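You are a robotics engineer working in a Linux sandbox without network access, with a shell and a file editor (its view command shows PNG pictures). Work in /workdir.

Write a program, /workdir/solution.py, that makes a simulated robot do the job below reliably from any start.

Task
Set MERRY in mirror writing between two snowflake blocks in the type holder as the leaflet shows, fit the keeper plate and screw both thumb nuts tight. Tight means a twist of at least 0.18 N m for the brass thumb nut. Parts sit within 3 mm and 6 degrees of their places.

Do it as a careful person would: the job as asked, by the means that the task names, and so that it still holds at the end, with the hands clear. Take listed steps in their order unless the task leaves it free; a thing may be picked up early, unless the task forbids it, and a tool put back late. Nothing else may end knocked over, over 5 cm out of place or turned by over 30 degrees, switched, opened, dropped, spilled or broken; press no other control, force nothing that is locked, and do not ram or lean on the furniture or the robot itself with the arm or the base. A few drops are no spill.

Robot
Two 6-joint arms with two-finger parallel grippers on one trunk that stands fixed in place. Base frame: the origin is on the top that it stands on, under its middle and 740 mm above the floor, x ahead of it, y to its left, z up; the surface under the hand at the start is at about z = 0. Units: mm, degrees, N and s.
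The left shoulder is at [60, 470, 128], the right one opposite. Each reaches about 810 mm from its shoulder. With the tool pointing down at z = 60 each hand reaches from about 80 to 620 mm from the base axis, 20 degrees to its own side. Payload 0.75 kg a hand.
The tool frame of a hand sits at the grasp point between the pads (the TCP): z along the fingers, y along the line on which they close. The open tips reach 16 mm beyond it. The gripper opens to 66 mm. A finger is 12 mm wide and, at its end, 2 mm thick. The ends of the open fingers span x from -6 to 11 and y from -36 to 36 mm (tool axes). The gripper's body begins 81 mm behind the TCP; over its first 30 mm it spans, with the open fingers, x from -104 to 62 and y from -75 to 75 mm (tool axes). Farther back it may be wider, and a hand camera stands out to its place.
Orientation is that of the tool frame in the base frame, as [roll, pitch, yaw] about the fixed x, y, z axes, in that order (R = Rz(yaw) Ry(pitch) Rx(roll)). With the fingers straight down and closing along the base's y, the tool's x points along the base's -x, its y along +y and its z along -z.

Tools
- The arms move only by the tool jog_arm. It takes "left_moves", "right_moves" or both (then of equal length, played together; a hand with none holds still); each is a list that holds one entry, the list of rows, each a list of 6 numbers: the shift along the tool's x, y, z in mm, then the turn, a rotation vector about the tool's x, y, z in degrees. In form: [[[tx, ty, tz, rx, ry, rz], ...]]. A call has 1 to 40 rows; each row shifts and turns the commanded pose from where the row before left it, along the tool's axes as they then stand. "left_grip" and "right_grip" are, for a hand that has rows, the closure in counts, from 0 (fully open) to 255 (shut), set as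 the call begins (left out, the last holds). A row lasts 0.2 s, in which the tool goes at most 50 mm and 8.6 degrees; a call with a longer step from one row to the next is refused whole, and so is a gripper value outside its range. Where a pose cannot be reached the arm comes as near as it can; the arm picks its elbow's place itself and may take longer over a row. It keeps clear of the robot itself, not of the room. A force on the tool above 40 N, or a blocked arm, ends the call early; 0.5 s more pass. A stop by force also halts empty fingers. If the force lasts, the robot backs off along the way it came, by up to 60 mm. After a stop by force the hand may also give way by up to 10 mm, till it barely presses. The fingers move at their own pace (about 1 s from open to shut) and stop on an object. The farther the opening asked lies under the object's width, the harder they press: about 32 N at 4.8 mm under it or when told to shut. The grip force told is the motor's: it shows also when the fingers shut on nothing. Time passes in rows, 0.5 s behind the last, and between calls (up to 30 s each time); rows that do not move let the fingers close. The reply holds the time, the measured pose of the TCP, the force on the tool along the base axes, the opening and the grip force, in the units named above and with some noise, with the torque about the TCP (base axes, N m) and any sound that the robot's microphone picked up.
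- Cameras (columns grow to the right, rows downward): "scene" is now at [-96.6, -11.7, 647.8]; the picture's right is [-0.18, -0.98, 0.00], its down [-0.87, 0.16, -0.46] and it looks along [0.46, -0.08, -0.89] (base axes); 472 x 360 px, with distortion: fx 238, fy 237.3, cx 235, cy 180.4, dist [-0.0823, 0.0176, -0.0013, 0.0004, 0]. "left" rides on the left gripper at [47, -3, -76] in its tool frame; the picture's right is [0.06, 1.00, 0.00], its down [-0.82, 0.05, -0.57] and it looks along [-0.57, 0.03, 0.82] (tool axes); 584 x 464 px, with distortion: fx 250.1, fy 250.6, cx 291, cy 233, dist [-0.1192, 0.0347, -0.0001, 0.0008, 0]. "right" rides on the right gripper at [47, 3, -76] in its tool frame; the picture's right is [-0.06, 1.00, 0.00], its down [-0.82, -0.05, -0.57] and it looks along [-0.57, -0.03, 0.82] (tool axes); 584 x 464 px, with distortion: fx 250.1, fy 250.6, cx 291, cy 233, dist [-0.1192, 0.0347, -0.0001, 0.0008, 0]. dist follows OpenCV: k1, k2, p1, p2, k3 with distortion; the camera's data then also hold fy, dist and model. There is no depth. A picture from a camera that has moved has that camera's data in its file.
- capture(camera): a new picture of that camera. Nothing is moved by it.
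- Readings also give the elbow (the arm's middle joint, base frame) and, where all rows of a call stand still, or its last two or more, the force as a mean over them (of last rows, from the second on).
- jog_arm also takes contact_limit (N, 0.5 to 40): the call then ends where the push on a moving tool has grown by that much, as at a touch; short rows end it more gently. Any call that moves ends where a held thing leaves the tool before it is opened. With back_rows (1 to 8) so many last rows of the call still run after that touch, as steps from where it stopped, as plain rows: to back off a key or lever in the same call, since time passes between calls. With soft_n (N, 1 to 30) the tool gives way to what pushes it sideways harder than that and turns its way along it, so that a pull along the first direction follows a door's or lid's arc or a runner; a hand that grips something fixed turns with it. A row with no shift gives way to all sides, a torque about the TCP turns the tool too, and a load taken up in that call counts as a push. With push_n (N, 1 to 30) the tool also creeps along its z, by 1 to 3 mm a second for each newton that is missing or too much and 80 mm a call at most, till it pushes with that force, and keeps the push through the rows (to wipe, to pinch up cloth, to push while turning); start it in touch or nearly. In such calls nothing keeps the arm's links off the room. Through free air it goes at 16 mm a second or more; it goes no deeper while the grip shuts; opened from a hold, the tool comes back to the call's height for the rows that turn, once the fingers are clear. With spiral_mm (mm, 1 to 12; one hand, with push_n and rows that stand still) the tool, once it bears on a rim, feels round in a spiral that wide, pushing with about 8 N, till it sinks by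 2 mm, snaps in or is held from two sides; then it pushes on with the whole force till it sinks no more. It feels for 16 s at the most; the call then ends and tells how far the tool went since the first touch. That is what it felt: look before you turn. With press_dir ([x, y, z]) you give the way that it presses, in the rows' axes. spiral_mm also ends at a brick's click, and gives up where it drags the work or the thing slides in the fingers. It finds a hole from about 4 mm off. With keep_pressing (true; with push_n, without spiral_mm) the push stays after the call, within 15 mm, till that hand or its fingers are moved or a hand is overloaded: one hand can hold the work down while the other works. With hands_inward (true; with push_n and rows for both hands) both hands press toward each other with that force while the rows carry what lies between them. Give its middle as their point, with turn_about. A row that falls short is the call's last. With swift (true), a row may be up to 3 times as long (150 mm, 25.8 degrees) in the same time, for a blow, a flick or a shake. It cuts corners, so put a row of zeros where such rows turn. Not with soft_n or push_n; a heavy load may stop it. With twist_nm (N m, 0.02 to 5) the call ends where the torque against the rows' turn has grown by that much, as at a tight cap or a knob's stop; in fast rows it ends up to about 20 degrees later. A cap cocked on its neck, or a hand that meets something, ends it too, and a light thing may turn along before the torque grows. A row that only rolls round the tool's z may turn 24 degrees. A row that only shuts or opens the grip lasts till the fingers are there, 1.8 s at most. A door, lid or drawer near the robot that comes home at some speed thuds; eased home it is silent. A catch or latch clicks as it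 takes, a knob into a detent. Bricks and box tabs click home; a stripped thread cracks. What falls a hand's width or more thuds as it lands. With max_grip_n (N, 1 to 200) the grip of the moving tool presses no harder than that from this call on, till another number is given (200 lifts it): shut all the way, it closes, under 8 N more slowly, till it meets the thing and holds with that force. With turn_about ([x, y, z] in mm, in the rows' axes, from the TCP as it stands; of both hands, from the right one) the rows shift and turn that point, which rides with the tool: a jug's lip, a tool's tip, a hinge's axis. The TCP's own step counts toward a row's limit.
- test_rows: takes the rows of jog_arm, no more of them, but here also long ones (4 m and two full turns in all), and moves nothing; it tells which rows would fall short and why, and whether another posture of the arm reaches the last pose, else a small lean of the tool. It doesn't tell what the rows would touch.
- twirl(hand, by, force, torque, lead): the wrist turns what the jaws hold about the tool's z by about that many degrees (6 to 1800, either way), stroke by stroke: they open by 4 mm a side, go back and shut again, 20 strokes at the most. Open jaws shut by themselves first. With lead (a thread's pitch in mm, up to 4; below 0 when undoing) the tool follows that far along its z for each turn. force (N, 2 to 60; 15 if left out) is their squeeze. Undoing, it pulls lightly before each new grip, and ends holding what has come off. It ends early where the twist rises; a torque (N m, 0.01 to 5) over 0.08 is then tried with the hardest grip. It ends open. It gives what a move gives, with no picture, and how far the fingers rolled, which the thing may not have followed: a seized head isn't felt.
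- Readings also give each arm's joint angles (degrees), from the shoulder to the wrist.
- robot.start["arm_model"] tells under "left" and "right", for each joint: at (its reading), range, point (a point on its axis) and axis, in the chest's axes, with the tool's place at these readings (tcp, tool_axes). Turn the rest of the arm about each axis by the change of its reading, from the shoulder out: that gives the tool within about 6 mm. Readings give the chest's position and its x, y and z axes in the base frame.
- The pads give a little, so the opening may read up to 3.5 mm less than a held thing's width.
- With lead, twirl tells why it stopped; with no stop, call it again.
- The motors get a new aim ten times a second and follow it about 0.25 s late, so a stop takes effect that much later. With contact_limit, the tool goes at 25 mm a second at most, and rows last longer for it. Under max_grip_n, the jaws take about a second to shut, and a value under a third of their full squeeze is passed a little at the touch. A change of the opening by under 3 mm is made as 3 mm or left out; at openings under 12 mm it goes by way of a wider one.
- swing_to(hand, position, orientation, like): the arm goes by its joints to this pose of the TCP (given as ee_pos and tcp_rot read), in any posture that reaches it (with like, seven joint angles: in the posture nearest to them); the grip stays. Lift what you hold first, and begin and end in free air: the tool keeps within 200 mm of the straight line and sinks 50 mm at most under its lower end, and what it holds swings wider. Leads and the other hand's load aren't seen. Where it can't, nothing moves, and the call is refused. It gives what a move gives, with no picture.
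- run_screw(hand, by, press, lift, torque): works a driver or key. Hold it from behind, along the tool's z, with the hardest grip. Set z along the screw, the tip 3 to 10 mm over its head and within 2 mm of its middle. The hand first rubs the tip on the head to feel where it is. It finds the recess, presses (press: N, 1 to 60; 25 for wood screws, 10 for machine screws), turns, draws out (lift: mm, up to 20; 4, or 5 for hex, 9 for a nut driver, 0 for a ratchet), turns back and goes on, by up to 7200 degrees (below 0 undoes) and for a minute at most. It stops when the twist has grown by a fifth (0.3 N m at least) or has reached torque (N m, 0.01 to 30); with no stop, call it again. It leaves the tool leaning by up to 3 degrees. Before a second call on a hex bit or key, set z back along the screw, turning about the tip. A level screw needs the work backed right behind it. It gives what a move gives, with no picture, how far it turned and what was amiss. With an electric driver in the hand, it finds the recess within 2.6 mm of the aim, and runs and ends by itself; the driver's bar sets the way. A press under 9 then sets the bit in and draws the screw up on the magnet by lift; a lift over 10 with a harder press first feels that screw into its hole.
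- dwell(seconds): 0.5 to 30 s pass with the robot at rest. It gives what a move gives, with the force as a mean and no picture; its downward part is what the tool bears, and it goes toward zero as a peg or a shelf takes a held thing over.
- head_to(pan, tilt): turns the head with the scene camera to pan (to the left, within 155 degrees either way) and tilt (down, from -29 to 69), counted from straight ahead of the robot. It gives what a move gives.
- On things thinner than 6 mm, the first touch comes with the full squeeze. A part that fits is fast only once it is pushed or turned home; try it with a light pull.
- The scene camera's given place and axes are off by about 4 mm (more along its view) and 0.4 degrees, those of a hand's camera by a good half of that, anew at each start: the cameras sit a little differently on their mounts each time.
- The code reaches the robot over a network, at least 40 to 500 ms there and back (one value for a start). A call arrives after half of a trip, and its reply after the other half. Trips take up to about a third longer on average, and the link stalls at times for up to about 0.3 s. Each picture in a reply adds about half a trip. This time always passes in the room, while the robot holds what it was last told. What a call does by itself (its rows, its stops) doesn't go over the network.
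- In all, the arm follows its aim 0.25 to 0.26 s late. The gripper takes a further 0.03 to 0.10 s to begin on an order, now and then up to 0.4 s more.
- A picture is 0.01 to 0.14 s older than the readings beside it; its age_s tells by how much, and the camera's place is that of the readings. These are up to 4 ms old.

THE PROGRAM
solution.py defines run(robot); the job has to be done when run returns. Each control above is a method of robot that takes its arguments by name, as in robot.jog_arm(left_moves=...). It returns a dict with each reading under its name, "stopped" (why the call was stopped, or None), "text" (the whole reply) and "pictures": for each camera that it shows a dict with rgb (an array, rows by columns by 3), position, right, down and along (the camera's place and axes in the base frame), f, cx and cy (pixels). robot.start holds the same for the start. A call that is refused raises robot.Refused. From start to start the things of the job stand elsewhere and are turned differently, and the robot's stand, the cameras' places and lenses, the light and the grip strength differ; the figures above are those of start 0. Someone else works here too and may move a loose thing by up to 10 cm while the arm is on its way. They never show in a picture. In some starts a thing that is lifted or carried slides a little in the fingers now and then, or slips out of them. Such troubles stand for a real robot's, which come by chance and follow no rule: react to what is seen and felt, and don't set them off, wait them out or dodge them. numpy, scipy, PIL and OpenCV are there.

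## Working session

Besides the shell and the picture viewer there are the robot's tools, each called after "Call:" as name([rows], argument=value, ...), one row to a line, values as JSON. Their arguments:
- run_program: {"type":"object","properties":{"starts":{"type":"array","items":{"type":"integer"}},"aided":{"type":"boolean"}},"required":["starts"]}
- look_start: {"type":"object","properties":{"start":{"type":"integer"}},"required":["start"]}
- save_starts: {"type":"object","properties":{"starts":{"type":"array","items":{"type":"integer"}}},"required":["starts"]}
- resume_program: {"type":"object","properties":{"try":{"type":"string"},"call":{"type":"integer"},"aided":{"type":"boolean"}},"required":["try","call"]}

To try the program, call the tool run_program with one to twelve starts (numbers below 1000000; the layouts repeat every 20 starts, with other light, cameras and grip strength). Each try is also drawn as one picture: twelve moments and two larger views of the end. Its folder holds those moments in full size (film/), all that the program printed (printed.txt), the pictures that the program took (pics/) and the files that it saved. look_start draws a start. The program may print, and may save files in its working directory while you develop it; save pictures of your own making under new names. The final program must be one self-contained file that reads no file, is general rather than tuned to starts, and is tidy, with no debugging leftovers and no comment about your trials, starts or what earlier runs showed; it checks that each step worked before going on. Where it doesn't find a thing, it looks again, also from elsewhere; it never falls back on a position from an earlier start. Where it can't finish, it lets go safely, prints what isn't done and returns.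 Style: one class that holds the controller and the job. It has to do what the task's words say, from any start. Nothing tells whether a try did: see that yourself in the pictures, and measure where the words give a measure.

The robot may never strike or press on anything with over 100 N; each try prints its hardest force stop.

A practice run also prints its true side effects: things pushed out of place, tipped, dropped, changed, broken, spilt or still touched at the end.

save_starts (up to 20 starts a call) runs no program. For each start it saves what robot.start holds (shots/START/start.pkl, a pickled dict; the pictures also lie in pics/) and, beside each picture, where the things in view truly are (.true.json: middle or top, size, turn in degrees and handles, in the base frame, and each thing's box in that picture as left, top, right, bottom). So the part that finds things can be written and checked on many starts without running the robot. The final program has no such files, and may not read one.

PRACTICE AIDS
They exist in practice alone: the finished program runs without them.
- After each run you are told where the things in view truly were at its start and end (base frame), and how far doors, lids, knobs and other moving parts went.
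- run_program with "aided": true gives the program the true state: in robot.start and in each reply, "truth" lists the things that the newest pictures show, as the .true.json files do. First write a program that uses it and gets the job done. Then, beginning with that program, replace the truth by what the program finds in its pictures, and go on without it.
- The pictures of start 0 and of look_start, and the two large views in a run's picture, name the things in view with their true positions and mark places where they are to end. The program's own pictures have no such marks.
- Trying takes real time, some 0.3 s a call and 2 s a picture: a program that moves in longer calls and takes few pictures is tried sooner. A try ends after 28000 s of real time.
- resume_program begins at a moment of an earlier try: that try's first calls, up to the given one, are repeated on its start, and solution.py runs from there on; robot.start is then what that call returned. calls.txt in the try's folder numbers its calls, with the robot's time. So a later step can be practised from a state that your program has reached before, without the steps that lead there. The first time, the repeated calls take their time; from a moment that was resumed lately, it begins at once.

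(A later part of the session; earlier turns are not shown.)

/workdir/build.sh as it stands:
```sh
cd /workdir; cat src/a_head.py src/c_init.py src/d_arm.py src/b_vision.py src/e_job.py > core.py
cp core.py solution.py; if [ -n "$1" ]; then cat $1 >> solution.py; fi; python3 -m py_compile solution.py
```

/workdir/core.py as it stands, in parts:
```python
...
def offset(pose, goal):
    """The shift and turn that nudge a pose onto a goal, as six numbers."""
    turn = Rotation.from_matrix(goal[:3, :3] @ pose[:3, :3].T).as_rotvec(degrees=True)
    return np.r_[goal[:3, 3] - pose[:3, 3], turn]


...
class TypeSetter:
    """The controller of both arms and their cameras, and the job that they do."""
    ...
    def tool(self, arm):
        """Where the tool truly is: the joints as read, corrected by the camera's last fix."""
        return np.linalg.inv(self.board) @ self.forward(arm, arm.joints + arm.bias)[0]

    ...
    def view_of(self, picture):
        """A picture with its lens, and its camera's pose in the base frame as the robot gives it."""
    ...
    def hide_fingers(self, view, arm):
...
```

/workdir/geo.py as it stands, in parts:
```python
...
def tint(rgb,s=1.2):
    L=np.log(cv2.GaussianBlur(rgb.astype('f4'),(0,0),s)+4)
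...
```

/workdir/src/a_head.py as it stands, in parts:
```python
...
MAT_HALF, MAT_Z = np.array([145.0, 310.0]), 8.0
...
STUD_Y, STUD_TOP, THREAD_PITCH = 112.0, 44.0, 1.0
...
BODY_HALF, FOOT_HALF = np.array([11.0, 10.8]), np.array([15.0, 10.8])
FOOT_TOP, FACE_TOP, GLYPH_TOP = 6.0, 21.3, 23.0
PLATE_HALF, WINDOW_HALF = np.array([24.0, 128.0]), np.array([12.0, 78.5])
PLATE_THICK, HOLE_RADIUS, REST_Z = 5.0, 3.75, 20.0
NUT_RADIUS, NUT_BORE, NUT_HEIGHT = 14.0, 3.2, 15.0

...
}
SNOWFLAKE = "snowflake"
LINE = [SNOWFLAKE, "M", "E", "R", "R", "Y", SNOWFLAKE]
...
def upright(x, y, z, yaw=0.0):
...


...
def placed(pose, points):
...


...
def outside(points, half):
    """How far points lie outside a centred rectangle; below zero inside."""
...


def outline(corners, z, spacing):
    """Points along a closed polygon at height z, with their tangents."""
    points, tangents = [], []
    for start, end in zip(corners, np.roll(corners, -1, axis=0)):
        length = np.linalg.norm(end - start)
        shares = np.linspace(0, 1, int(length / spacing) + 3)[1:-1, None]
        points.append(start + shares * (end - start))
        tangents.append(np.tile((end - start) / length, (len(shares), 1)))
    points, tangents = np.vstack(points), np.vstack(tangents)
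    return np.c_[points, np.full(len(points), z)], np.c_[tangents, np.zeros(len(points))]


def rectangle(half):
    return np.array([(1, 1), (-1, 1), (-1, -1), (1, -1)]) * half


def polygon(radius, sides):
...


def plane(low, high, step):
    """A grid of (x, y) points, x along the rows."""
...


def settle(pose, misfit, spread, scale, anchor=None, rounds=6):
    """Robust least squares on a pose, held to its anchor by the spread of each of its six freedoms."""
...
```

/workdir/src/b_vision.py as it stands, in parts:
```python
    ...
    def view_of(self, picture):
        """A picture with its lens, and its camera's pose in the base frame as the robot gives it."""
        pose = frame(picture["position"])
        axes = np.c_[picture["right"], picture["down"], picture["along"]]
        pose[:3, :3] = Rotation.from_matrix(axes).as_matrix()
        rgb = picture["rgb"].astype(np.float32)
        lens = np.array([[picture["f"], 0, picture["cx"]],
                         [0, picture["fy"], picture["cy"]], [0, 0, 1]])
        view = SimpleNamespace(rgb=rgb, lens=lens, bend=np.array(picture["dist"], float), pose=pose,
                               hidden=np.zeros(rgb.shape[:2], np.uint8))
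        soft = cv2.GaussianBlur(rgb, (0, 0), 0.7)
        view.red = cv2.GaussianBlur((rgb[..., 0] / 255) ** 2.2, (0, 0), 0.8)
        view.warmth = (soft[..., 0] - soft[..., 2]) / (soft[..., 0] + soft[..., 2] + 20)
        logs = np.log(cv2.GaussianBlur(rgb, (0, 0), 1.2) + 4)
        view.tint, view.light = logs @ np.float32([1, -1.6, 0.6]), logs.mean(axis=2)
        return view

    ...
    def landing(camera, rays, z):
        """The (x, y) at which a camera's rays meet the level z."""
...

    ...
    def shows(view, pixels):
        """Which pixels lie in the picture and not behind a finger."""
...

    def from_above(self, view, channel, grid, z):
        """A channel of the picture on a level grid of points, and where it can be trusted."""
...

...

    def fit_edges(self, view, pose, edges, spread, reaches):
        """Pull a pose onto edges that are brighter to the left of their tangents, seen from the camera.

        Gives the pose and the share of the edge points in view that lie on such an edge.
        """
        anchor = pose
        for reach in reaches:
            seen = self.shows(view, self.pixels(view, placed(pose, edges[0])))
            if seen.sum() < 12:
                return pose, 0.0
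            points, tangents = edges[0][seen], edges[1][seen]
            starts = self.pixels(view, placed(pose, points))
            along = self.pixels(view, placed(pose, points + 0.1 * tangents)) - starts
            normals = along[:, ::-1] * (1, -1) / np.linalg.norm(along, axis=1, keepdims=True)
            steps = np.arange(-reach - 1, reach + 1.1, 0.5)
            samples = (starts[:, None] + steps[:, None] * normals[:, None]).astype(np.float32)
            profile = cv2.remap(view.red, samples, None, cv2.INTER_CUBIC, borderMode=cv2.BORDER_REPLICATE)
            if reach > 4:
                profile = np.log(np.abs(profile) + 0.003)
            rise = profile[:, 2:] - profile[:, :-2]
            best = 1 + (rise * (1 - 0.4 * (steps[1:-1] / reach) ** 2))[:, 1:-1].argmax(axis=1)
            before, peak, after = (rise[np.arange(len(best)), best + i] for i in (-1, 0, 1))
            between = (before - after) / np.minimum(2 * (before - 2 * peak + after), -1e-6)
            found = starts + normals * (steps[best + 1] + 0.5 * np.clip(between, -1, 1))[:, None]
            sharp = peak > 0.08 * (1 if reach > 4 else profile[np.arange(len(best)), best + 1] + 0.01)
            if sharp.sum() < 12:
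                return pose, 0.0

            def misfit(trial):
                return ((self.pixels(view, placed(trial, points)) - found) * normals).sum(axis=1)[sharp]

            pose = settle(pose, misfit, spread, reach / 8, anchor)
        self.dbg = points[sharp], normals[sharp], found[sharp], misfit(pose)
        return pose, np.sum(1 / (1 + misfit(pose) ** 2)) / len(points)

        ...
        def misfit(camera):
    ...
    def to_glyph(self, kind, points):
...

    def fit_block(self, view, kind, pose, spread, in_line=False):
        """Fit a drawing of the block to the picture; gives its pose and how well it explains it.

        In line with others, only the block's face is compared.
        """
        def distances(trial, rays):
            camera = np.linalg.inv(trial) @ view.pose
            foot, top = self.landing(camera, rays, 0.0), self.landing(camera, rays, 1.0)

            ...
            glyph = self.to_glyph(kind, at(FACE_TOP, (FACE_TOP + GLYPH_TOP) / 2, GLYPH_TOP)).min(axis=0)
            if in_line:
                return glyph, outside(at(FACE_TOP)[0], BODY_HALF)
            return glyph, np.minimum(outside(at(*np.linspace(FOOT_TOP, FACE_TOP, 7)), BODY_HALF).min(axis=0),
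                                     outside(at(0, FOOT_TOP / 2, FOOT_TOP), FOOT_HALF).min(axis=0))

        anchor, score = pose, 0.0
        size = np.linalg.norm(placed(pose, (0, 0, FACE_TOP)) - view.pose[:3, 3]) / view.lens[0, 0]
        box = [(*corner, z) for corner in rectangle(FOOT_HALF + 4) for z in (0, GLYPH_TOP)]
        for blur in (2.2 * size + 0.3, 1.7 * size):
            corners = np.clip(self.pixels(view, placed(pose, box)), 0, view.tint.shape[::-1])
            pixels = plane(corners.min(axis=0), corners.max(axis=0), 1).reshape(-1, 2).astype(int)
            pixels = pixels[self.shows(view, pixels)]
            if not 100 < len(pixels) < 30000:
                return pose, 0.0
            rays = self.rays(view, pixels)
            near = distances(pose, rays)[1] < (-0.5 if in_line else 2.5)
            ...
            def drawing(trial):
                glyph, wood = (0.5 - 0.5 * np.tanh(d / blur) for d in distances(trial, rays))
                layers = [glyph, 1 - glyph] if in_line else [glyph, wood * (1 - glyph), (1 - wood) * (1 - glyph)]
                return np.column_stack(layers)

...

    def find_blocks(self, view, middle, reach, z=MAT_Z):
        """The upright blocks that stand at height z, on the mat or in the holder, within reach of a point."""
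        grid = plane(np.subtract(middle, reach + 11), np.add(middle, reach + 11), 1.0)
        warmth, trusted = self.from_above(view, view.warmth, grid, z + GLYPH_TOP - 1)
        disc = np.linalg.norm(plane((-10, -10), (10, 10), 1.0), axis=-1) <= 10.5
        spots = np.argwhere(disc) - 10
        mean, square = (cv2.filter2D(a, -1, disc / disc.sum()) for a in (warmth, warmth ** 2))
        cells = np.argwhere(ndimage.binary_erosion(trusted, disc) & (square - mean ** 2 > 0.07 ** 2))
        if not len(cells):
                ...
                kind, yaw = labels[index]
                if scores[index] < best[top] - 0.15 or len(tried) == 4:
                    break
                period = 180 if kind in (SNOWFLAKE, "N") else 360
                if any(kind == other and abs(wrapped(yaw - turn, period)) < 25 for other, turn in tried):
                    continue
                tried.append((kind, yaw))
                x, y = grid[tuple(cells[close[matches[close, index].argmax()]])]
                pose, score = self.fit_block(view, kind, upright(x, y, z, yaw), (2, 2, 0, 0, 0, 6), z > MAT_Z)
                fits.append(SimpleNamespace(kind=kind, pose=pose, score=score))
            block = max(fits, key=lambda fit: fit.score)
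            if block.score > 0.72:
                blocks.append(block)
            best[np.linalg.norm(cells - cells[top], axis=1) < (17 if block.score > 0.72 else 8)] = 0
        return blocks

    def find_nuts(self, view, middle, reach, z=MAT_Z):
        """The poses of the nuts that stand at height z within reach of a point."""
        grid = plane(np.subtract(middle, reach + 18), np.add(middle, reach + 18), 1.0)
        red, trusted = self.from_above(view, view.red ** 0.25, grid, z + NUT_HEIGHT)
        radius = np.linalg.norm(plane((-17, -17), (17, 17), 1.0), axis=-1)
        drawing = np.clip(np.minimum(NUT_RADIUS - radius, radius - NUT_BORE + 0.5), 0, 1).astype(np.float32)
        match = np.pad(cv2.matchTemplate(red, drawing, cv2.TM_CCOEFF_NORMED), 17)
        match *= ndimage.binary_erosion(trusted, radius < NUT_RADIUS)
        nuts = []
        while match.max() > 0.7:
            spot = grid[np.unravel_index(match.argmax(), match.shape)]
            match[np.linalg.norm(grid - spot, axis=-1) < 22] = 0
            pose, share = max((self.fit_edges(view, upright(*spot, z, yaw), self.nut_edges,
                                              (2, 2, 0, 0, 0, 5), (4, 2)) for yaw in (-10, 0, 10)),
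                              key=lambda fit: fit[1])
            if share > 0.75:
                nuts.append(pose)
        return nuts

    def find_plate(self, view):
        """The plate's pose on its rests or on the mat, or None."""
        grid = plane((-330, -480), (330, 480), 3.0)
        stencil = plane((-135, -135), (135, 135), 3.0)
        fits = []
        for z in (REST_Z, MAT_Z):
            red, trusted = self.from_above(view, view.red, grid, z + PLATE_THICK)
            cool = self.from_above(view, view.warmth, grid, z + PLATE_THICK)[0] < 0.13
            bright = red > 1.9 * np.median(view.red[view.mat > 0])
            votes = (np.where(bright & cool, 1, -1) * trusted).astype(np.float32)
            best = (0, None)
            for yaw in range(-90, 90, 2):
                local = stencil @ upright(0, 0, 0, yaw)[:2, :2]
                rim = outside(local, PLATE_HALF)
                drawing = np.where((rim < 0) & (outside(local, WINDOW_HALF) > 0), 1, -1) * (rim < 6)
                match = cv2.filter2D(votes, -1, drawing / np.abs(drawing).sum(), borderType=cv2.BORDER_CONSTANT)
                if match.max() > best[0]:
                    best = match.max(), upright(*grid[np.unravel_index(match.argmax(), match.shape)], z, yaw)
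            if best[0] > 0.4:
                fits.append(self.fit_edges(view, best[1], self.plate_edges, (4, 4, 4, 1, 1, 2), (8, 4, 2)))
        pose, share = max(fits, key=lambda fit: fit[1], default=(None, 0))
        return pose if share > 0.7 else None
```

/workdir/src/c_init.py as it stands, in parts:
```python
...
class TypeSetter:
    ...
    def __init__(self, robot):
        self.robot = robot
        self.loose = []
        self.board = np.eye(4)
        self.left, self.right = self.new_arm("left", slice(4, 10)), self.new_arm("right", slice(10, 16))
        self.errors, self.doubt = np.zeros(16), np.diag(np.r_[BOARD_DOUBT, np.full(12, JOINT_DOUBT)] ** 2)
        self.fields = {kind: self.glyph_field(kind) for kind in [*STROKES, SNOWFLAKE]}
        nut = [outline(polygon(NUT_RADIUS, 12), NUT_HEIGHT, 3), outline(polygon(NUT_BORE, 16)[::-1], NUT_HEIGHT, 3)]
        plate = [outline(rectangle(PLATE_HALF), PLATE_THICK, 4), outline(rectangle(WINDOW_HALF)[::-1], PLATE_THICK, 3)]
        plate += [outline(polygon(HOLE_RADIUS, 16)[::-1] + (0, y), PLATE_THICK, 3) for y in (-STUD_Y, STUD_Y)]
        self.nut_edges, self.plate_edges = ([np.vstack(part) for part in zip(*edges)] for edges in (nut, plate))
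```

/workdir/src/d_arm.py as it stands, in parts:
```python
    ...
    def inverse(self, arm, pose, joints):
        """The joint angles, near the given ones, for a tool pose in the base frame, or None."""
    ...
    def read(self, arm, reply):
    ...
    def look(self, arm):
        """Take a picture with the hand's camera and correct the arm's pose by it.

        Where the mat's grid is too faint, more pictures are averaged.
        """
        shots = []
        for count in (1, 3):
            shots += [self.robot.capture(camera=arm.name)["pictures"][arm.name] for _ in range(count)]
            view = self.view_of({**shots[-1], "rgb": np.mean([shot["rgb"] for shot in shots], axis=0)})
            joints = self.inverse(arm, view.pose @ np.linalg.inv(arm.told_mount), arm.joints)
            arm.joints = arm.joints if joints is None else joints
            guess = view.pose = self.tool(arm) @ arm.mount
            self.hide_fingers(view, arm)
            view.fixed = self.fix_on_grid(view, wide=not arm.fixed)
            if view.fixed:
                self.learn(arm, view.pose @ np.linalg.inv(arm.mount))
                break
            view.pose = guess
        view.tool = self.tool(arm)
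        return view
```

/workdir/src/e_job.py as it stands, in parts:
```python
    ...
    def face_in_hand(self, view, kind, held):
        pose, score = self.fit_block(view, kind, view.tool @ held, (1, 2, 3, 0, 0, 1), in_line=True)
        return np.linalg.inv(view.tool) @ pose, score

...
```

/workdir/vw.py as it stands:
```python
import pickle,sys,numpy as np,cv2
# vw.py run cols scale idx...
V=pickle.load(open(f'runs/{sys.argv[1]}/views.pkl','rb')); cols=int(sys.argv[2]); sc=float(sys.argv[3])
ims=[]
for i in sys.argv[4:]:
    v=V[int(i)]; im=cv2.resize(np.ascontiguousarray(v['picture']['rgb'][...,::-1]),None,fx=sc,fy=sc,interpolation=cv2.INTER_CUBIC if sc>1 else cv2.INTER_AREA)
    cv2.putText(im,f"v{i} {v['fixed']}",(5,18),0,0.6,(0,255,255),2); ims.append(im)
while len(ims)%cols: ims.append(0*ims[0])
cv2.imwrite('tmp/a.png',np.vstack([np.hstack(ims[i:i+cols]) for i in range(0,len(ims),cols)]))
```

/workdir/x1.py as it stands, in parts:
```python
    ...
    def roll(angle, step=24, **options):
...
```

```bash
cd /workdir && python3 - <<'EOF'
p='src/b_vision.py'; s=open(p).read()
a=s.index("    def fit_block("); b=s.index("    def find_blocks(")
s=s[:a]+'''    def fit_part(self, view, kind, pose, spread, face_only=False):
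        """Fit a drawing of a part to the picture; gives its pose and how well it explains it.

        Of a block among other things, only the face is compared.
        """
        def distances(trial, rays):
            camera = np.linalg.inv(trial) @ view.pose
            foot, top = self.landing(camera, rays, 0.0), self.landing(camera, rays, 1.0)

            def at(*levels):
                return foot + np.array(levels)[:, None, None] * (top - foot)

            if kind == NUT:
                radii = np.linalg.norm(at(*np.linspace(0, NUT_HEIGHT, 7)), axis=-1)
                return radii[-1] - NUT_BORE, radii.min(axis=0) - NUT_RADIUS
            glyph = self.to_glyph(kind, at(FACE_TOP, (FACE_TOP + GLYPH_TOP) / 2, GLYPH_TOP)).min(axis=0)
            if face_only:
                return glyph, outside(at(FACE_TOP)[0], BODY_HALF)
            return glyph, np.minimum(outside(at(*np.linspace(FOOT_TOP, FACE_TOP, 7)), BODY_HALF).min(axis=0),
                                     outside(at(0, FOOT_TOP / 2, FOOT_TOP), FOOT_HALF).min(axis=0))

        if kind == PLATE:
            return self.fit_edges(view, pose, self.plate_edges, spread, (8, 4, 2))
        anchor, score = pose, 0.0
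        size = np.linalg.norm(placed(pose, (0, 0, FACE_TOP)) - view.pose[:3, 3]) / view.lens[0, 0]
        box = [(*corner, z) for corner in rectangle((19, 19)) for z in (0, GLYPH_TOP)]
        for blur in (2.2 * size + 0.3, 1.7 * size):
            corners = np.clip(self.pixels(view, placed(pose, box)), 0, view.tint.shape[::-1])
            pixels = plane(corners.min(axis=0), corners.max(axis=0), 1).reshape(-1, 2).astype(int)
            pixels = pixels[self.shows(view, pixels)]
            if not 100 < len(pixels) < 40000:
                return pose, 0.0
            rays = self.rays(view, pixels)
            near = distances(pose, rays)[1] < (-0.5 if face_only else 2.5)
            if near.sum() * size ** 2 < 150:
                return pose, 0.0
            rays, seen = rays[near], view.warmth[pixels[near, 1], pixels[near, 0]]

            def drawing(trial):
                mark, body = (0.5 - 0.5 * np.tanh(d / blur) for d in distances(trial, rays))
                layers = [mark, 1 - mark] if face_only else [mark, body * (1 - mark), (1 - body) * (1 - mark)]
                return np.column_stack(layers)

            for _ in range(2):
                shades = np.linalg.lstsq(drawing(pose), seen, rcond=None)[0]
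                contrast = shades[1] - shades[2 if kind == NUT else 0]
                if contrast < (0.3 if kind == NUT else 0.1):
                    return pose, 0.0
                pose = settle(pose, lambda trial: drawing(trial) @ shades - seen, spread, 0.2 * contrast, anchor, 3)
            score = 1 - np.mean((drawing(pose) @ shades - seen) ** 2) / seen.var()
            view.shades = shades
        return pose, score

'''+s[b:]
s=s.replace("self.fit_block(","self.fit_part(")
a=s.index("    def find_nuts("); b=s.index("    def find_plate(")
s=s[:a]+'''    def find_nuts(self, view, middle, reach, z=MAT_Z):
        """The nuts that stand at height z within reach of a point."""
        grid = plane(np.subtract(middle, reach + 20), np.add(middle, reach + 20), 1.0)
        warmth, trusted = self.from_above(view, view.warmth, grid, z + NUT_HEIGHT / 2)
        radius = np.linalg.norm(plane((-20, -20), (20, 20), 1.0), axis=-1)
        disc, ring = radius < NUT_RADIUS, (radius > NUT_RADIUS + 2) & (radius < 20)
        inner, outer = (cv2.filter2D(warmth * trusted, -1, 1.0 * area)
                        / (cv2.filter2D(1.0 * trusted, -1, 1.0 * area) + 20) for area in (disc, ring))
        match = (inner - outer) * ndimage.binary_erosion(trusted, radius < NUT_RADIUS - 4)
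        match[outside(grid - middle, (reach, reach)) > 0] = 0
        nuts = []
        while match.max() > 0.25:
            spot = grid[np.unravel_index(match.argmax(), match.shape)]
            match[np.linalg.norm(grid - spot, axis=-1) < 22] = 0
            pose, score = self.fit_part(view, NUT, upright(*spot, z), (3, 3, 0, 0, 0, 0))
            if score > 0.8:
                nuts.append(SimpleNamespace(kind=NUT, pose=pose, score=score, shades=view.shades))
        return nuts

'''+s[b:]
open(p,'w').write(s)
p='src/e_job.py'; s=open(p).read(); s=s.replace("self.fit_block(","self.fit_part(").replace("in_line=True","face_only=True"); open(p,'w').write(s)
p='src/a_head.py'; s=open(p).read()
s=s.replace('NUT_RADIUS, NUT_BORE, NUT_HEIGHT = 14.0, 3.2, 15.0','NUT_RADIUS, NUT_BORE, NUT_HEIGHT = 13.7, 3.2, 15.0')
s=s.replace('SNOWFLAKE = "snowflake"','SNOWFLAKE, PLATE, NUT = "snowflake", "keeper plate", "thumb nut"')
open(p,'w').write(s)
p='src/c_init.py'; s=open(p).read()
a=s.index("        nut = [outline(")
s=s[:a]+'''        edges = [outline(rectangle(PLATE_HALF), PLATE_THICK, 4), outline(rectangle(WINDOW_HALF)[::-1], PLATE_THICK, 3)]
        edges += [outline(polygon(HOLE_RADIUS, 16)[::-1] + (0, y), PLATE_THICK, 3) for y in (-STUD_Y, STUD_Y)]
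        self.plate_edges = [np.vstack(part) for part in zip(*edges)]
'''
open(p,'w').write(s)
p='src/d_arm.py'; s=open(p).read()
s=s.replace('''            joints = self.inverse(arm, view.pose @ np.linalg.inv(arm.told_mount), arm.joints)
            arm.joints = arm.joints if joints is None else joints
''','')
open(p,'w').write(s)
EOF
sh build.sh; cat tv.py | head -60
```

```text
import sys,time,pickle,json,numpy as np,cv2
np.set_printoptions(suppress=True,linewidth=200,precision=2)
src=open('src/a_head.py').read()+"\nclass TypeSetter:\n"+'''
    def __init__(self):
        self.fields={k:self.glyph_field(k) for k in [*STROKES,SNOWFLAKE]}
        j=lambda *parts:tuple(np.vstack(a) for a in zip(*parts))
        self.nut_edges=j(outline(polygon(NUT_RADIUS,12),NUT_HEIGHT,3),outline(polygon(NUT_BORE,16)[::-1],NUT_HEIGHT,3))
        self.plate_edges=j(outline(rectangle(PLATE_HALF),PLATE_THICK,4),outline(rectangle(WINDOW_HALF)[::-1],PLATE_THICK,3),*[outline(polygon(HOLE_RADIUS,16)[::-1]+(0,y),PLATE_THICK,3) for y in(-STUD_Y,STUD_Y)])
'''+open('src/b_vision.py').read()
exec(src)
from kin import pose_of
S=TypeSetter()
D=pickle.load(open('tmp/D.pkl','rb'))
def mkview(d):
    tag,h,p,T,r,truth,b=d
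    v=S.view_of(p); M=np.linalg.inv(pose_of(r,h))@v.pose
    arm=SimpleNamespace(told_mount=M,mount=M,gap=66)
    ok=S.calibrate(arm,v); v.pose=T; S.hide_fingers(v,arm); return v,arm,ok
```

```bash
cd /workdir && cat > off.py <<'EOF'
"""Offline harness: a TypeSetter without a robot, and views rebuilt from a run's views.pkl."""
import pickle,sys,time
exec(open('/workdir/core.py').read())
np.set_printoptions(suppress=True,linewidth=220,precision=2)
class R: start=pickle.load(open('/workdir/shots/0/start.pkl','rb'))
S=TypeSetter(R)
def load(run): return pickle.load(open(f'/workdir/runs/{run}/views.pkl','rb'))
def view(v):
    w=S.view_of(v['picture']); w.pose=v['pose']; arm=SimpleNamespace(mount=v['mount'],gap=v['gap'])
    S.hide_fingers(w,arm); w.tool=v['tool']; w.fixed=v['fixed']; return w
def truth(v,key):
    T=v['truth'] or []
    return [(t['centre'],t['yaw']+90,t['tilt']) for t in T if key in t['name']]
EOF
cat > t1.py <<'EOF'
from off import *
V=load('016_start0')
for i in (0,1,12,13,14,15,16,17):
    w=view(V[i]); t=time.time()
    print(i,[(n.pose[:2,3],round(n.score,2),n.shades) for n in S.find_nuts(w,(0,-215),125)],round(time.time()-t,2))
w=view(V[17]); nut=S.find_nuts(w,(-27,-198),8)[0].pose; held=np.linalg.inv(w.tool)@nut
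print(held[:3,3])
for i in range(17,28):
    w=view(V[i]); out=[]
    for sp in ((0.3,0.3,3,0,0,0),(2,2,3,0,0,0)):
        p,s=S.fit_part(w,NUT,w.tool@held,sp); out+=[offset(w.tool@held,p)[:3],round(s,2)]
    print(i,*out,w.shades)
for i in range(28,len(V)):
    w=view(V[i]); out=[]
    for sp in ((0.5,0.5,4,0,0,0),(2,2,4,0,0,0)):
        p,s=S.fit_part(w,NUT,upright(0,-112,27),sp); out+=[p[:3,3],round(s,2)]
    print(i,*out,w.shades,[t for t in truth(V[i],'nut') if t[0][2]>20])
EOF
python3 t1.py; python3 vw.py 016_start0 3 0.9 28 44 45
```

```text
0 [(array([  30.42, -214.04]), np.float64(0.9), array([ 0.53,  0.54, -0.1 ]))] 0.15
1 [(array([  29.62, -216.04]), np.float64(0.91), array([ 0.52,  0.53, -0.03]))] 0.14
12 [] 0.11
13 [(array([ -27.02, -198.97]), np.float64(0.87), array([ 0.42,  0.54, -0.05]))] 0.15
14 [(array([ -27.06, -199.44]), np.float64(0.83), array([ 0.42,  0.54, -0.04]))] 0.15
15 [] 0.19
16 [] 0.19
17 [] 0.15Traceback (most recent call last):
  File "/workdir/t1.py", line 6, in <module>
    w=view(V[17]); nut=S.find_nuts(w,(-27,-198),8)[0].pose; held=np.linalg.inv(w.tool)@nut
                       ~~~~~~~~~~~~~~~~~~~~~~~~~~~^^^
IndexError: list index out of range
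```

View /workdir/tmp/a.png

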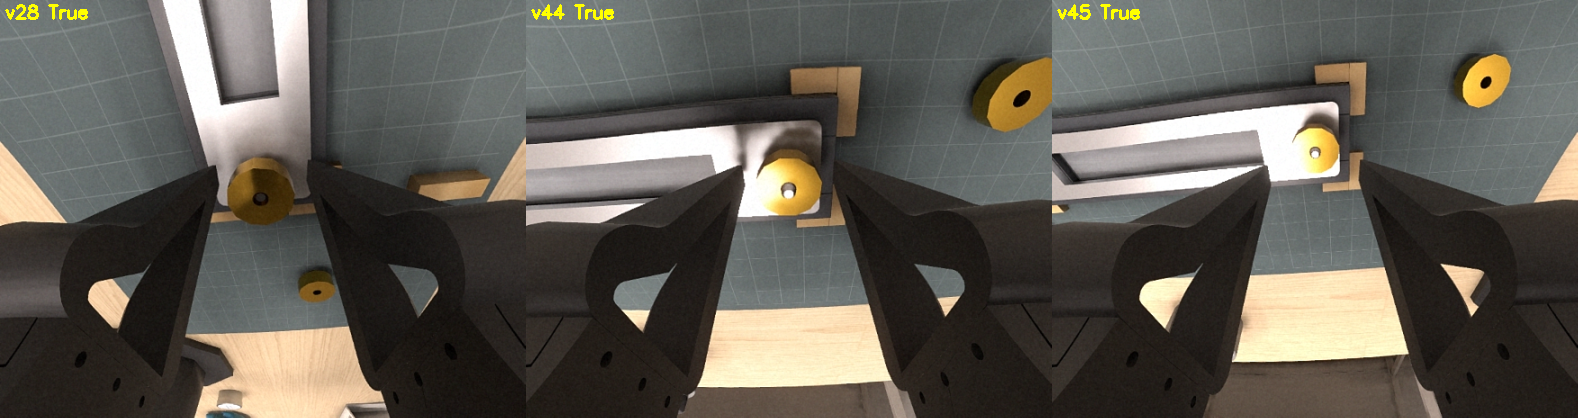

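```bash
cd /workdir && cat > t2.py <<'EOF'
from off import *
V=load('016_start0')
items=[(0,(-27,-198,8)),(0,(30,-215,8)),(14,(-27,-198,8)),(17,(-27,-198,8)),(20,(0,-112,45)),(28,(0,-112,30)),(44,(0,-112,25)),(45,(0,-112,25))]
cols=[]
for i,p in items:
    w=view(V[i]); c=S.pixels(w,np.array(p,float)+(0,0,10)).astype(int); r=int(24*250/np.linalg.norm(w.pose[:3,3]-p))
    crop=lambda a:cv2.resize(np.ascontiguousarray(a[c[1]-r:c[1]+r,c[0]-r:c[0]+r]),(190,190),interpolation=cv2.INTER_NEAREST)
    g=lambda a:np.repeat(np.clip(a*255,0,255).astype(np.uint8)[...,None],3,2)
    soft=cv2.GaussianBlur(w.rgb,(0,0),0.7)
    yel=(soft[...,1]-soft[...,2])/(soft[...,1]+soft[...,2]+8)
    cols.append(np.vstack([crop(np.clip(255*(w.rgb[...,::-1]/255)**0.7,0,255).astype(np.uint8)),crop(g((w.warmth+0.2)/1.0)),crop(g((yel+0.2)/1.0))]))
cv2.imwrite('tmp/a.png',np.hstack(cols))
EOF
python3 t2.py
```

```text
(no output)
```

View /workdir/tmp/a.png

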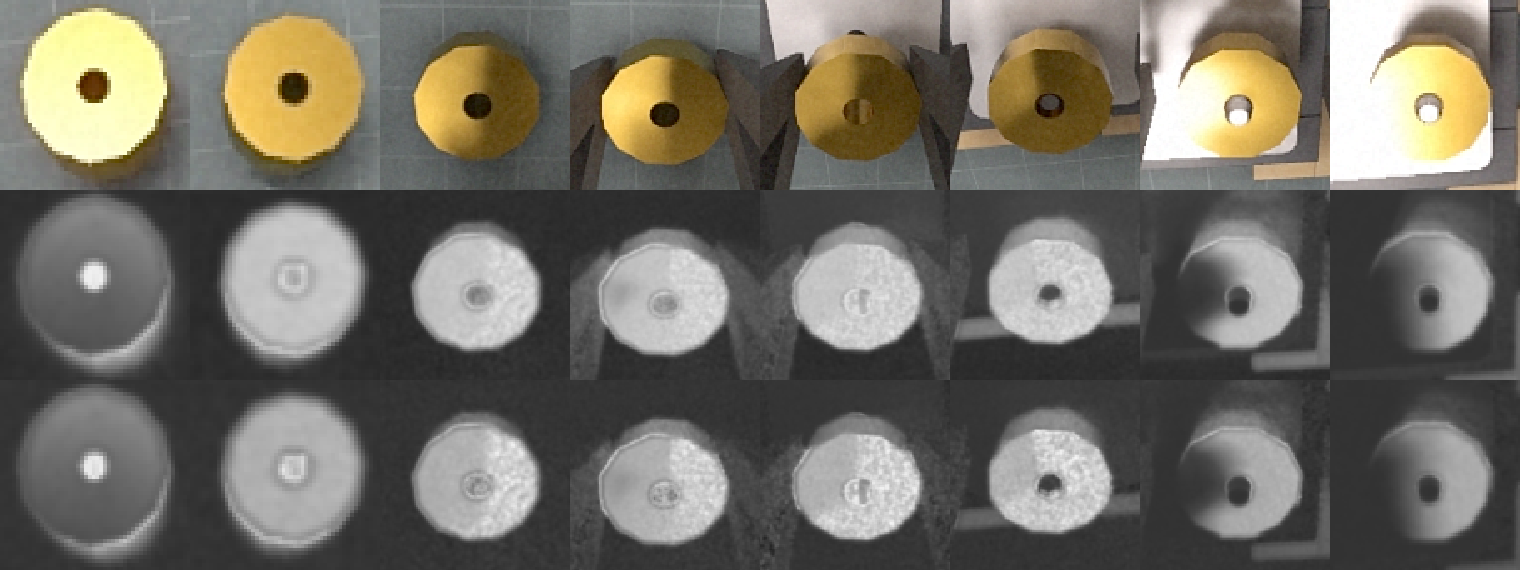

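```bash
cd /workdir && python3 - <<'EOF'
p='src/b_vision.py'; s=open(p).read()
s=s.replace('''            if kind == NUT:
                radii = np.linalg.norm(at(*np.linspace(0, NUT_HEIGHT, 7)), axis=-1)
                return radii[-1] - NUT_BORE, radii.min(axis=0) - NUT_RADIUS
''','')
s=s.replace('''        if kind == PLATE:
            return self.fit_edges(view, pose, self.plate_edges, spread, (8, 4, 2))
''','''        if kind in self.edges:
            return self.fit_edges(view, pose, self.edges[kind], spread, (8, 4, 2), shiny=kind == NUT)
''')
s=s.replace("rectangle((19, 19))","rectangle(FOOT_HALF + 4)")
s=s.replace('''                mark, body = (0.5 - 0.5 * np.tanh(d / blur) for d in distances(trial, rays))
                layers = [mark, 1 - mark] if face_only else [mark, body * (1 - mark), (1 - body) * (1 - mark)]
''','''                glyph, wood = (0.5 - 0.5 * np.tanh(d / blur) for d in distances(trial, rays))
                layers = [glyph, 1 - glyph] if face_only else [glyph, wood * (1 - glyph), (1 - wood) * (1 - glyph)]
''')
s=s.replace('''                contrast = shades[1] - shades[2 if kind == NUT else 0]
                if contrast < (0.3 if kind == NUT else 0.1):
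''','''                contrast = shades[1] - shades[0]
                if contrast < 0.1:
''').replace("            view.shades = shades\n","")
s=s.replace('''        logs = np.log(''','''        view.colours = np.dstack([soft / 255, view.warmth])
        logs = np.log(''')
s=s.replace('''    def fit_edges(self, view, pose, edges, spread, reaches):
        """Pull a pose onto edges that are brighter to the left of their tangents, seen from the camera.

        Gives the pose and the share of the edge points in view that lie on such an edge.
''','''    def fit_edges(self, view, pose, edges, spread, reaches, shiny=False):
        """Pull a pose onto edges that are brighter to the left of their tangents, seen from the camera.

        On a shiny thing any change of colour will do. Gives the pose and the share of the edge
        points in view that lie on such an edge.
''')
a=s.index("            profile = cv2.remap(view.red"); b=s.index("            if sharp.sum() < 12:")
s=s[:a]+'''            profile = cv2.remap(view.colours if shiny else view.red, samples, None, cv2.INTER_CUBIC,
                                borderMode=cv2.BORDER_REPLICATE)
            if shiny:
                rise, least = np.linalg.norm(profile[:, 2:] - profile[:, :-2], axis=-1), 0.03
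            elif reach > 4:
                profile = np.log(np.abs(profile) + 0.003)
                rise, least = profile[:, 2:] - profile[:, :-2], 0.08
            else:
                rise, least = profile[:, 2:] - profile[:, :-2], 0.08 * (profile.mean(axis=1) + 0.01)
            best = 1 + (rise * (1 - 0.4 * (steps[1:-1] / reach) ** 2))[:, 1:-1].argmax(axis=1)
            before, peak, after = (rise[np.arange(len(best)), best + i] for i in (-1, 0, 1))
            between = (before - after) / np.minimum(2 * (before - 2 * peak + after), -1e-6)
            found = starts + normals * (steps[best + 1] + 0.5 * np.clip(between, -1, 1))[:, None]
            sharp = peak > least
'''+s[b:]
s=s.replace("        self.dbg = points[sharp], normals[sharp], found[sharp], misfit(pose)\n","")
a=s.index("    def find_nuts("); b=s.index("    def find_plate(")
s=s[:a]+'''    def find_nuts(self, view, middle, reach, z=MAT_Z):
        """The nuts that stand at height z within reach of a point."""
        grid = plane(np.subtract(middle, reach + 16), np.add(middle, reach + 16), 1.0)
        colours, trusted = self.from_above(view, view.colours, grid, z + NUT_HEIGHT)
        slopes = np.stack(np.gradient(cv2.GaussianBlur(colours, (0, 0), 0.6), axis=(0, 1)), axis=-1)
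        match = np.zeros(trusted.shape)
        for x, y in polygon(1, 24):
            across, along = (np.linalg.norm(slopes @ np.float32(way), axis=-1) for way in ((x, y), (y, -x)))
            edge = np.clip((across - 1.5 * along) / 0.03, 0, 1) * trusted
            match += ndimage.shift(edge, (-NUT_RADIUS * x, -NUT_RADIUS * y), order=1) / 24
        nuts = []
        while match.max() > 0.45:
            spot = grid[np.unravel_index(match.argmax(), match.shape)]
            m = match.max()
            pose, score = self.fit_edges(view, upright(*spot, z), self.edges[NUT], (2, 2, 0, 0, 0, 0), (3, 2), True)
            match[np.linalg.norm(grid - spot, axis=-1) < (22 if score > 0.6 else 3)] = 0
            if score > 0.6:
                nuts.append(SimpleNamespace(kind=NUT, pose=pose, score=score, m=m))
        return nuts

'''+s[b:]
s=s.replace("self.fit_edges(view, best[1], self.plate_edges, (4, 4, 4, 1, 1, 2), (8, 4, 2))","self.fit_part(view, PLATE, best[1], (4, 4, 4, 1, 1, 2))")
open(p,'w').write(s)
p='src/c_init.py'; s=open(p).read()
a=s.index("        edges = [outline(")
s=s[:a]+'''        bore, hole = polygon(NUT_BORE, 16)[::-1], polygon(HOLE_RADIUS, 16)[::-1]
        self.edges = {NUT: outline([polygon(NUT_RADIUS, 48), bore], NUT_HEIGHT),
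                      PLATE: outline([rectangle(PLATE_HALF), rectangle(WINDOW_HALF)[::-1],
                                      hole + (0, STUD_Y), hole - (0, STUD_Y)], PLATE_THICK)}
'''
open(p,'w').write(s)
p='src/a_head.py'; s=open(p).read()
a=s.index("def outline("); b=s.index("def rectangle(")
s=s[:a]+'''def outline(polygons, z):
    """Points every few millimetres along closed polygons at height z, with their tangents."""
    points, tangents = [], []
    for corners in polygons:
        for start, end in zip(corners, np.roll(corners, -1, axis=0)):
            length = np.linalg.norm(end - start)
            shares = np.linspace(0, 1, int(length / 3.5) + 3)[1:-1, None]
            points.append(start + shares * (end - start))
            tangents.append(np.tile((end - start) / length, (len(shares), 1)))
    points, tangents = np.vstack(points), np.vstack(tangents)
    return np.c_[points, np.full(len(points), z)], np.c_[tangents, np.zeros(len(points))]


'''+s[b:]
open(p,'w').write(s)
EOF
sh build.sh
cat > t1.py <<'EOF'
from off import *
V=load('016_start0')
for i in (0,1,12,13,14,15,16,17):
    w=view(V[i]); t=time.time()
    print(i,[(n.pose[:2,3],round(n.score,2),round(n.m,2)) for n in S.find_nuts(w,(0,-215),125)],round(time.time()-t,2))
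w=view(V[17]); nut=S.find_nuts(w,(-27,-198),8)[0].pose; held=np.linalg.inv(w.tool)@nut
print(held[:3,3])
for i in range(17,28):
    w=view(V[i]); out=[]
    for sp in ((0.3,0.3,3,0,0,0),(2,2,3,0,0,0)):
        p,s=S.fit_part(w,NUT,w.tool@held,sp); out+=[offset(w.tool@held,p)[:3],round(s,2)]
    print(i,*out)
for i in range(28,len(V)):
    w=view(V[i]); out=[]
    for sp in ((0.5,0.5,4,0,0,0),(2,2,4,0,0,0)):
        p,s=S.fit_part(w,NUT,upright(0,-112,27),sp); out+=[p[:3,3],round(s,2)]
    print(i,*out,[t for t in truth(V[i],'nut') if t[0][2]>20])
EOF
python3 t1.py | sed 's/np.float64//g'
```

```text
0 [(array([ -27.03, -198.1 ]), (0.93), (1.0)), (array([  29.99, -215.1 ]), (0.95), (1.0))] 0.24
1 [(array([  29.96, -215.  ]), (0.96), (1.0)), (array([ -26.95, -197.99]), (0.98), (0.55))] 0.28
12 [] 0.3
13 [(array([ -27.01, -197.99]), (0.92), (1.0))] 0.24
14 [(array([ -27.01, -197.99]), (0.88), (1.0))] 0.23
15 [(array([ -27.02, -198.  ]), (0.84), (0.99))] 0.24
16 [(array([ -26.99, -198.04]), (0.83), (0.99))] 0.23
17 [(array([ -27.38, -199.81]), (0.84), (0.66))] 0.23
[-0.75 -0.02 17.8 ]
17 [0.03 0.46 0.81] 0.91 [0.04 0.53 0.91] 0.91
18 [-0.06 -0.02 -0.25] 0.81 [-0.05  0.01 -0.22] 0.82
19 [-0.03  0.   -0.18] 0.85 [-0.03 -0.03 -0.24] 0.85
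20 [-0.11 -0.13 -0.38] 0.82 [-0.12 -0.15 -0.44] 0.82
21 [-0.08 -0.08 -0.33] 0.88 [-0.08 -0.12 -0.37] 0.88
22 [-0.11 -0.11 -0.31] 0.83 [-0.1  -0.15 -0.4 ] 0.83
23 [-0.07 -0.02 -0.19] 0.88 [-0.08 -0.   -0.17] 0.88
24 [-0.12 -0.15 -0.39] 0.84 [-0.12 -0.16 -0.39] 0.85
25 [-0.09 -0.04 -0.22] 0.83 [-0.12 -0.09 -0.29] 0.83
26 [0.1  0.83 1.82] 0.45 [0.28 4.42 6.86] 0.74
27 [0.12 0.8  1.94] 0.46 [0.39 4.54 6.91] 0.72
28 [   0.52 -111.57   29.54] 0.83 [   0.53 -111.47   29.7 ] 0.83 [([251.0, -171.0, 37.0], -26.0, 0)]
29 [   0.45 -111.42   29.89] 0.82 [   0.48 -111.4    29.93] 0.83 [([251.0, -171.0, 37.0], -26.0, 0)]
30 [  -0.54 -112.53   28.74] 0.81 [  -0.56 -112.53   28.75] 0.8 [([249.0, -172.0, 37.0], 32.0, 0)]
31 [  -0.65 -112.5    29.06] 0.81 [  -0.69 -112.52   28.98] 0.8 [([249.0, -172.0, 37.0], 32.0, 0)]
32 [  -0.13 -112.44   27.86] 0.79 [  -0.12 -112.44   27.87] 0.79 [([250.0, -172.0, 36.0], 96.0, 0)]
33 [  -0.13 -112.36   28.35] 0.79 [  -0.15 -112.37   28.32] 0.79 [([250.0, -172.0, 36.0], 96.0, 0)]
34 [  -0.1  -112.25   27.03] 0.8 [  -0.11 -112.37   26.87] 0.81 [([250.0, -172.0, 35.0], 155.0, 0)]
35 [  -0.27 -112.34   27.1 ] 0.75 [  -0.26 -112.35   27.11] 0.75 [([250.0, -172.0, 35.0], 155.0, 0)]
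36 [  -0.48 -112.46   26.45] 0.85 [  -0.49 -112.49   26.41] 0.85 [([249.0, -172.0, 34.0], 212.0, 0)]
37 [  -0.49 -112.38   26.87] 0.82 [  -0.54 -112.43   26.76] 0.82 [([249.0, -172.0, 34.0], 212.0, 0)]
38 [  -0.55 -112.4    25.71] 0.81 [  -0.57 -112.46   25.6 ] 0.81 [([249.0, -172.0, 33.0], -74.0, 0)]
39 [  -0.62 -112.48   25.94] 0.83 [  -0.66 -112.53   25.78] 0.82 [([249.0, -172.0, 33.0], -74.0, 0)]
40 [  -0.07 -112.34   24.97] 0.79 [  -0.08 -112.37   24.91] 0.78 [([250.0, -172.0, 32.0], -22.0, 0)]
41 [  -0.24 -112.59   24.91] 0.76 [   0.13 -112.58   25.59] 0.74 [([250.0, -172.0, 32.0], -22.0, 0)]
42 [   0.03 -112.24   24.19] 0.76 [   0.07 -112.19   24.11] 0.76 [([250.0, -172.0, 32.0], 178.0, 0)]
43 [  -0.03 -112.36   24.99] 0.71 [   0.18 -112.34   25.45] 0.7 [([250.0, -172.0, 32.0], 178.0, 0)]
44 [  -0.28 -112.27   24.54] 0.73 [  -0.27 -112.27   24.55] 0.73 [([250.0, -172.0, 32.0], 161.0, 0)]
45 [  -0.45 -112.35   23.78] 0.74 [  -0.46 -112.34   23.77] 0.73 [([250.0, -172.0, 32.0], 161.0, 0)]
```

```bash
cd /workdir && python3 - <<'EOF'
from off import *
V=load('016_start0')
ims=[]
for i in (23,25,26,27):
    im=V[i]['picture']['rgb'][140:270,225:360,::-1]
    ims.append(cv2.resize(np.ascontiguousarray(im),None,fx=2.5,fy=2.5,interpolation=cv2.INTER_CUBIC)); print(i,truth(V[i],'nut'),V[i]['gap'])
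cv2.imwrite('tmp/a.png',np.hstack(ims))
EOF
```

```text
23 [([280.0, -275.0, 16.0], 0.0, 0), ([250.0, -172.0, 54.0], -23.0, 0)] 25.1
25 [([280.0, -275.0, 16.0], 0.0, 0), ([251.0, -171.0, 50.0], -23.0, 1)] 25.1
26 [([280.0, -275.0, 16.0], 0.0, 0), ([251.0, -170.0, 47.0], -23.0, 12)] 25.1
27 [([280.0, -275.0, 16.0], 0.0, 0), ([251.0, -171.0, 44.0], -23.0, 13)] 25.1
```

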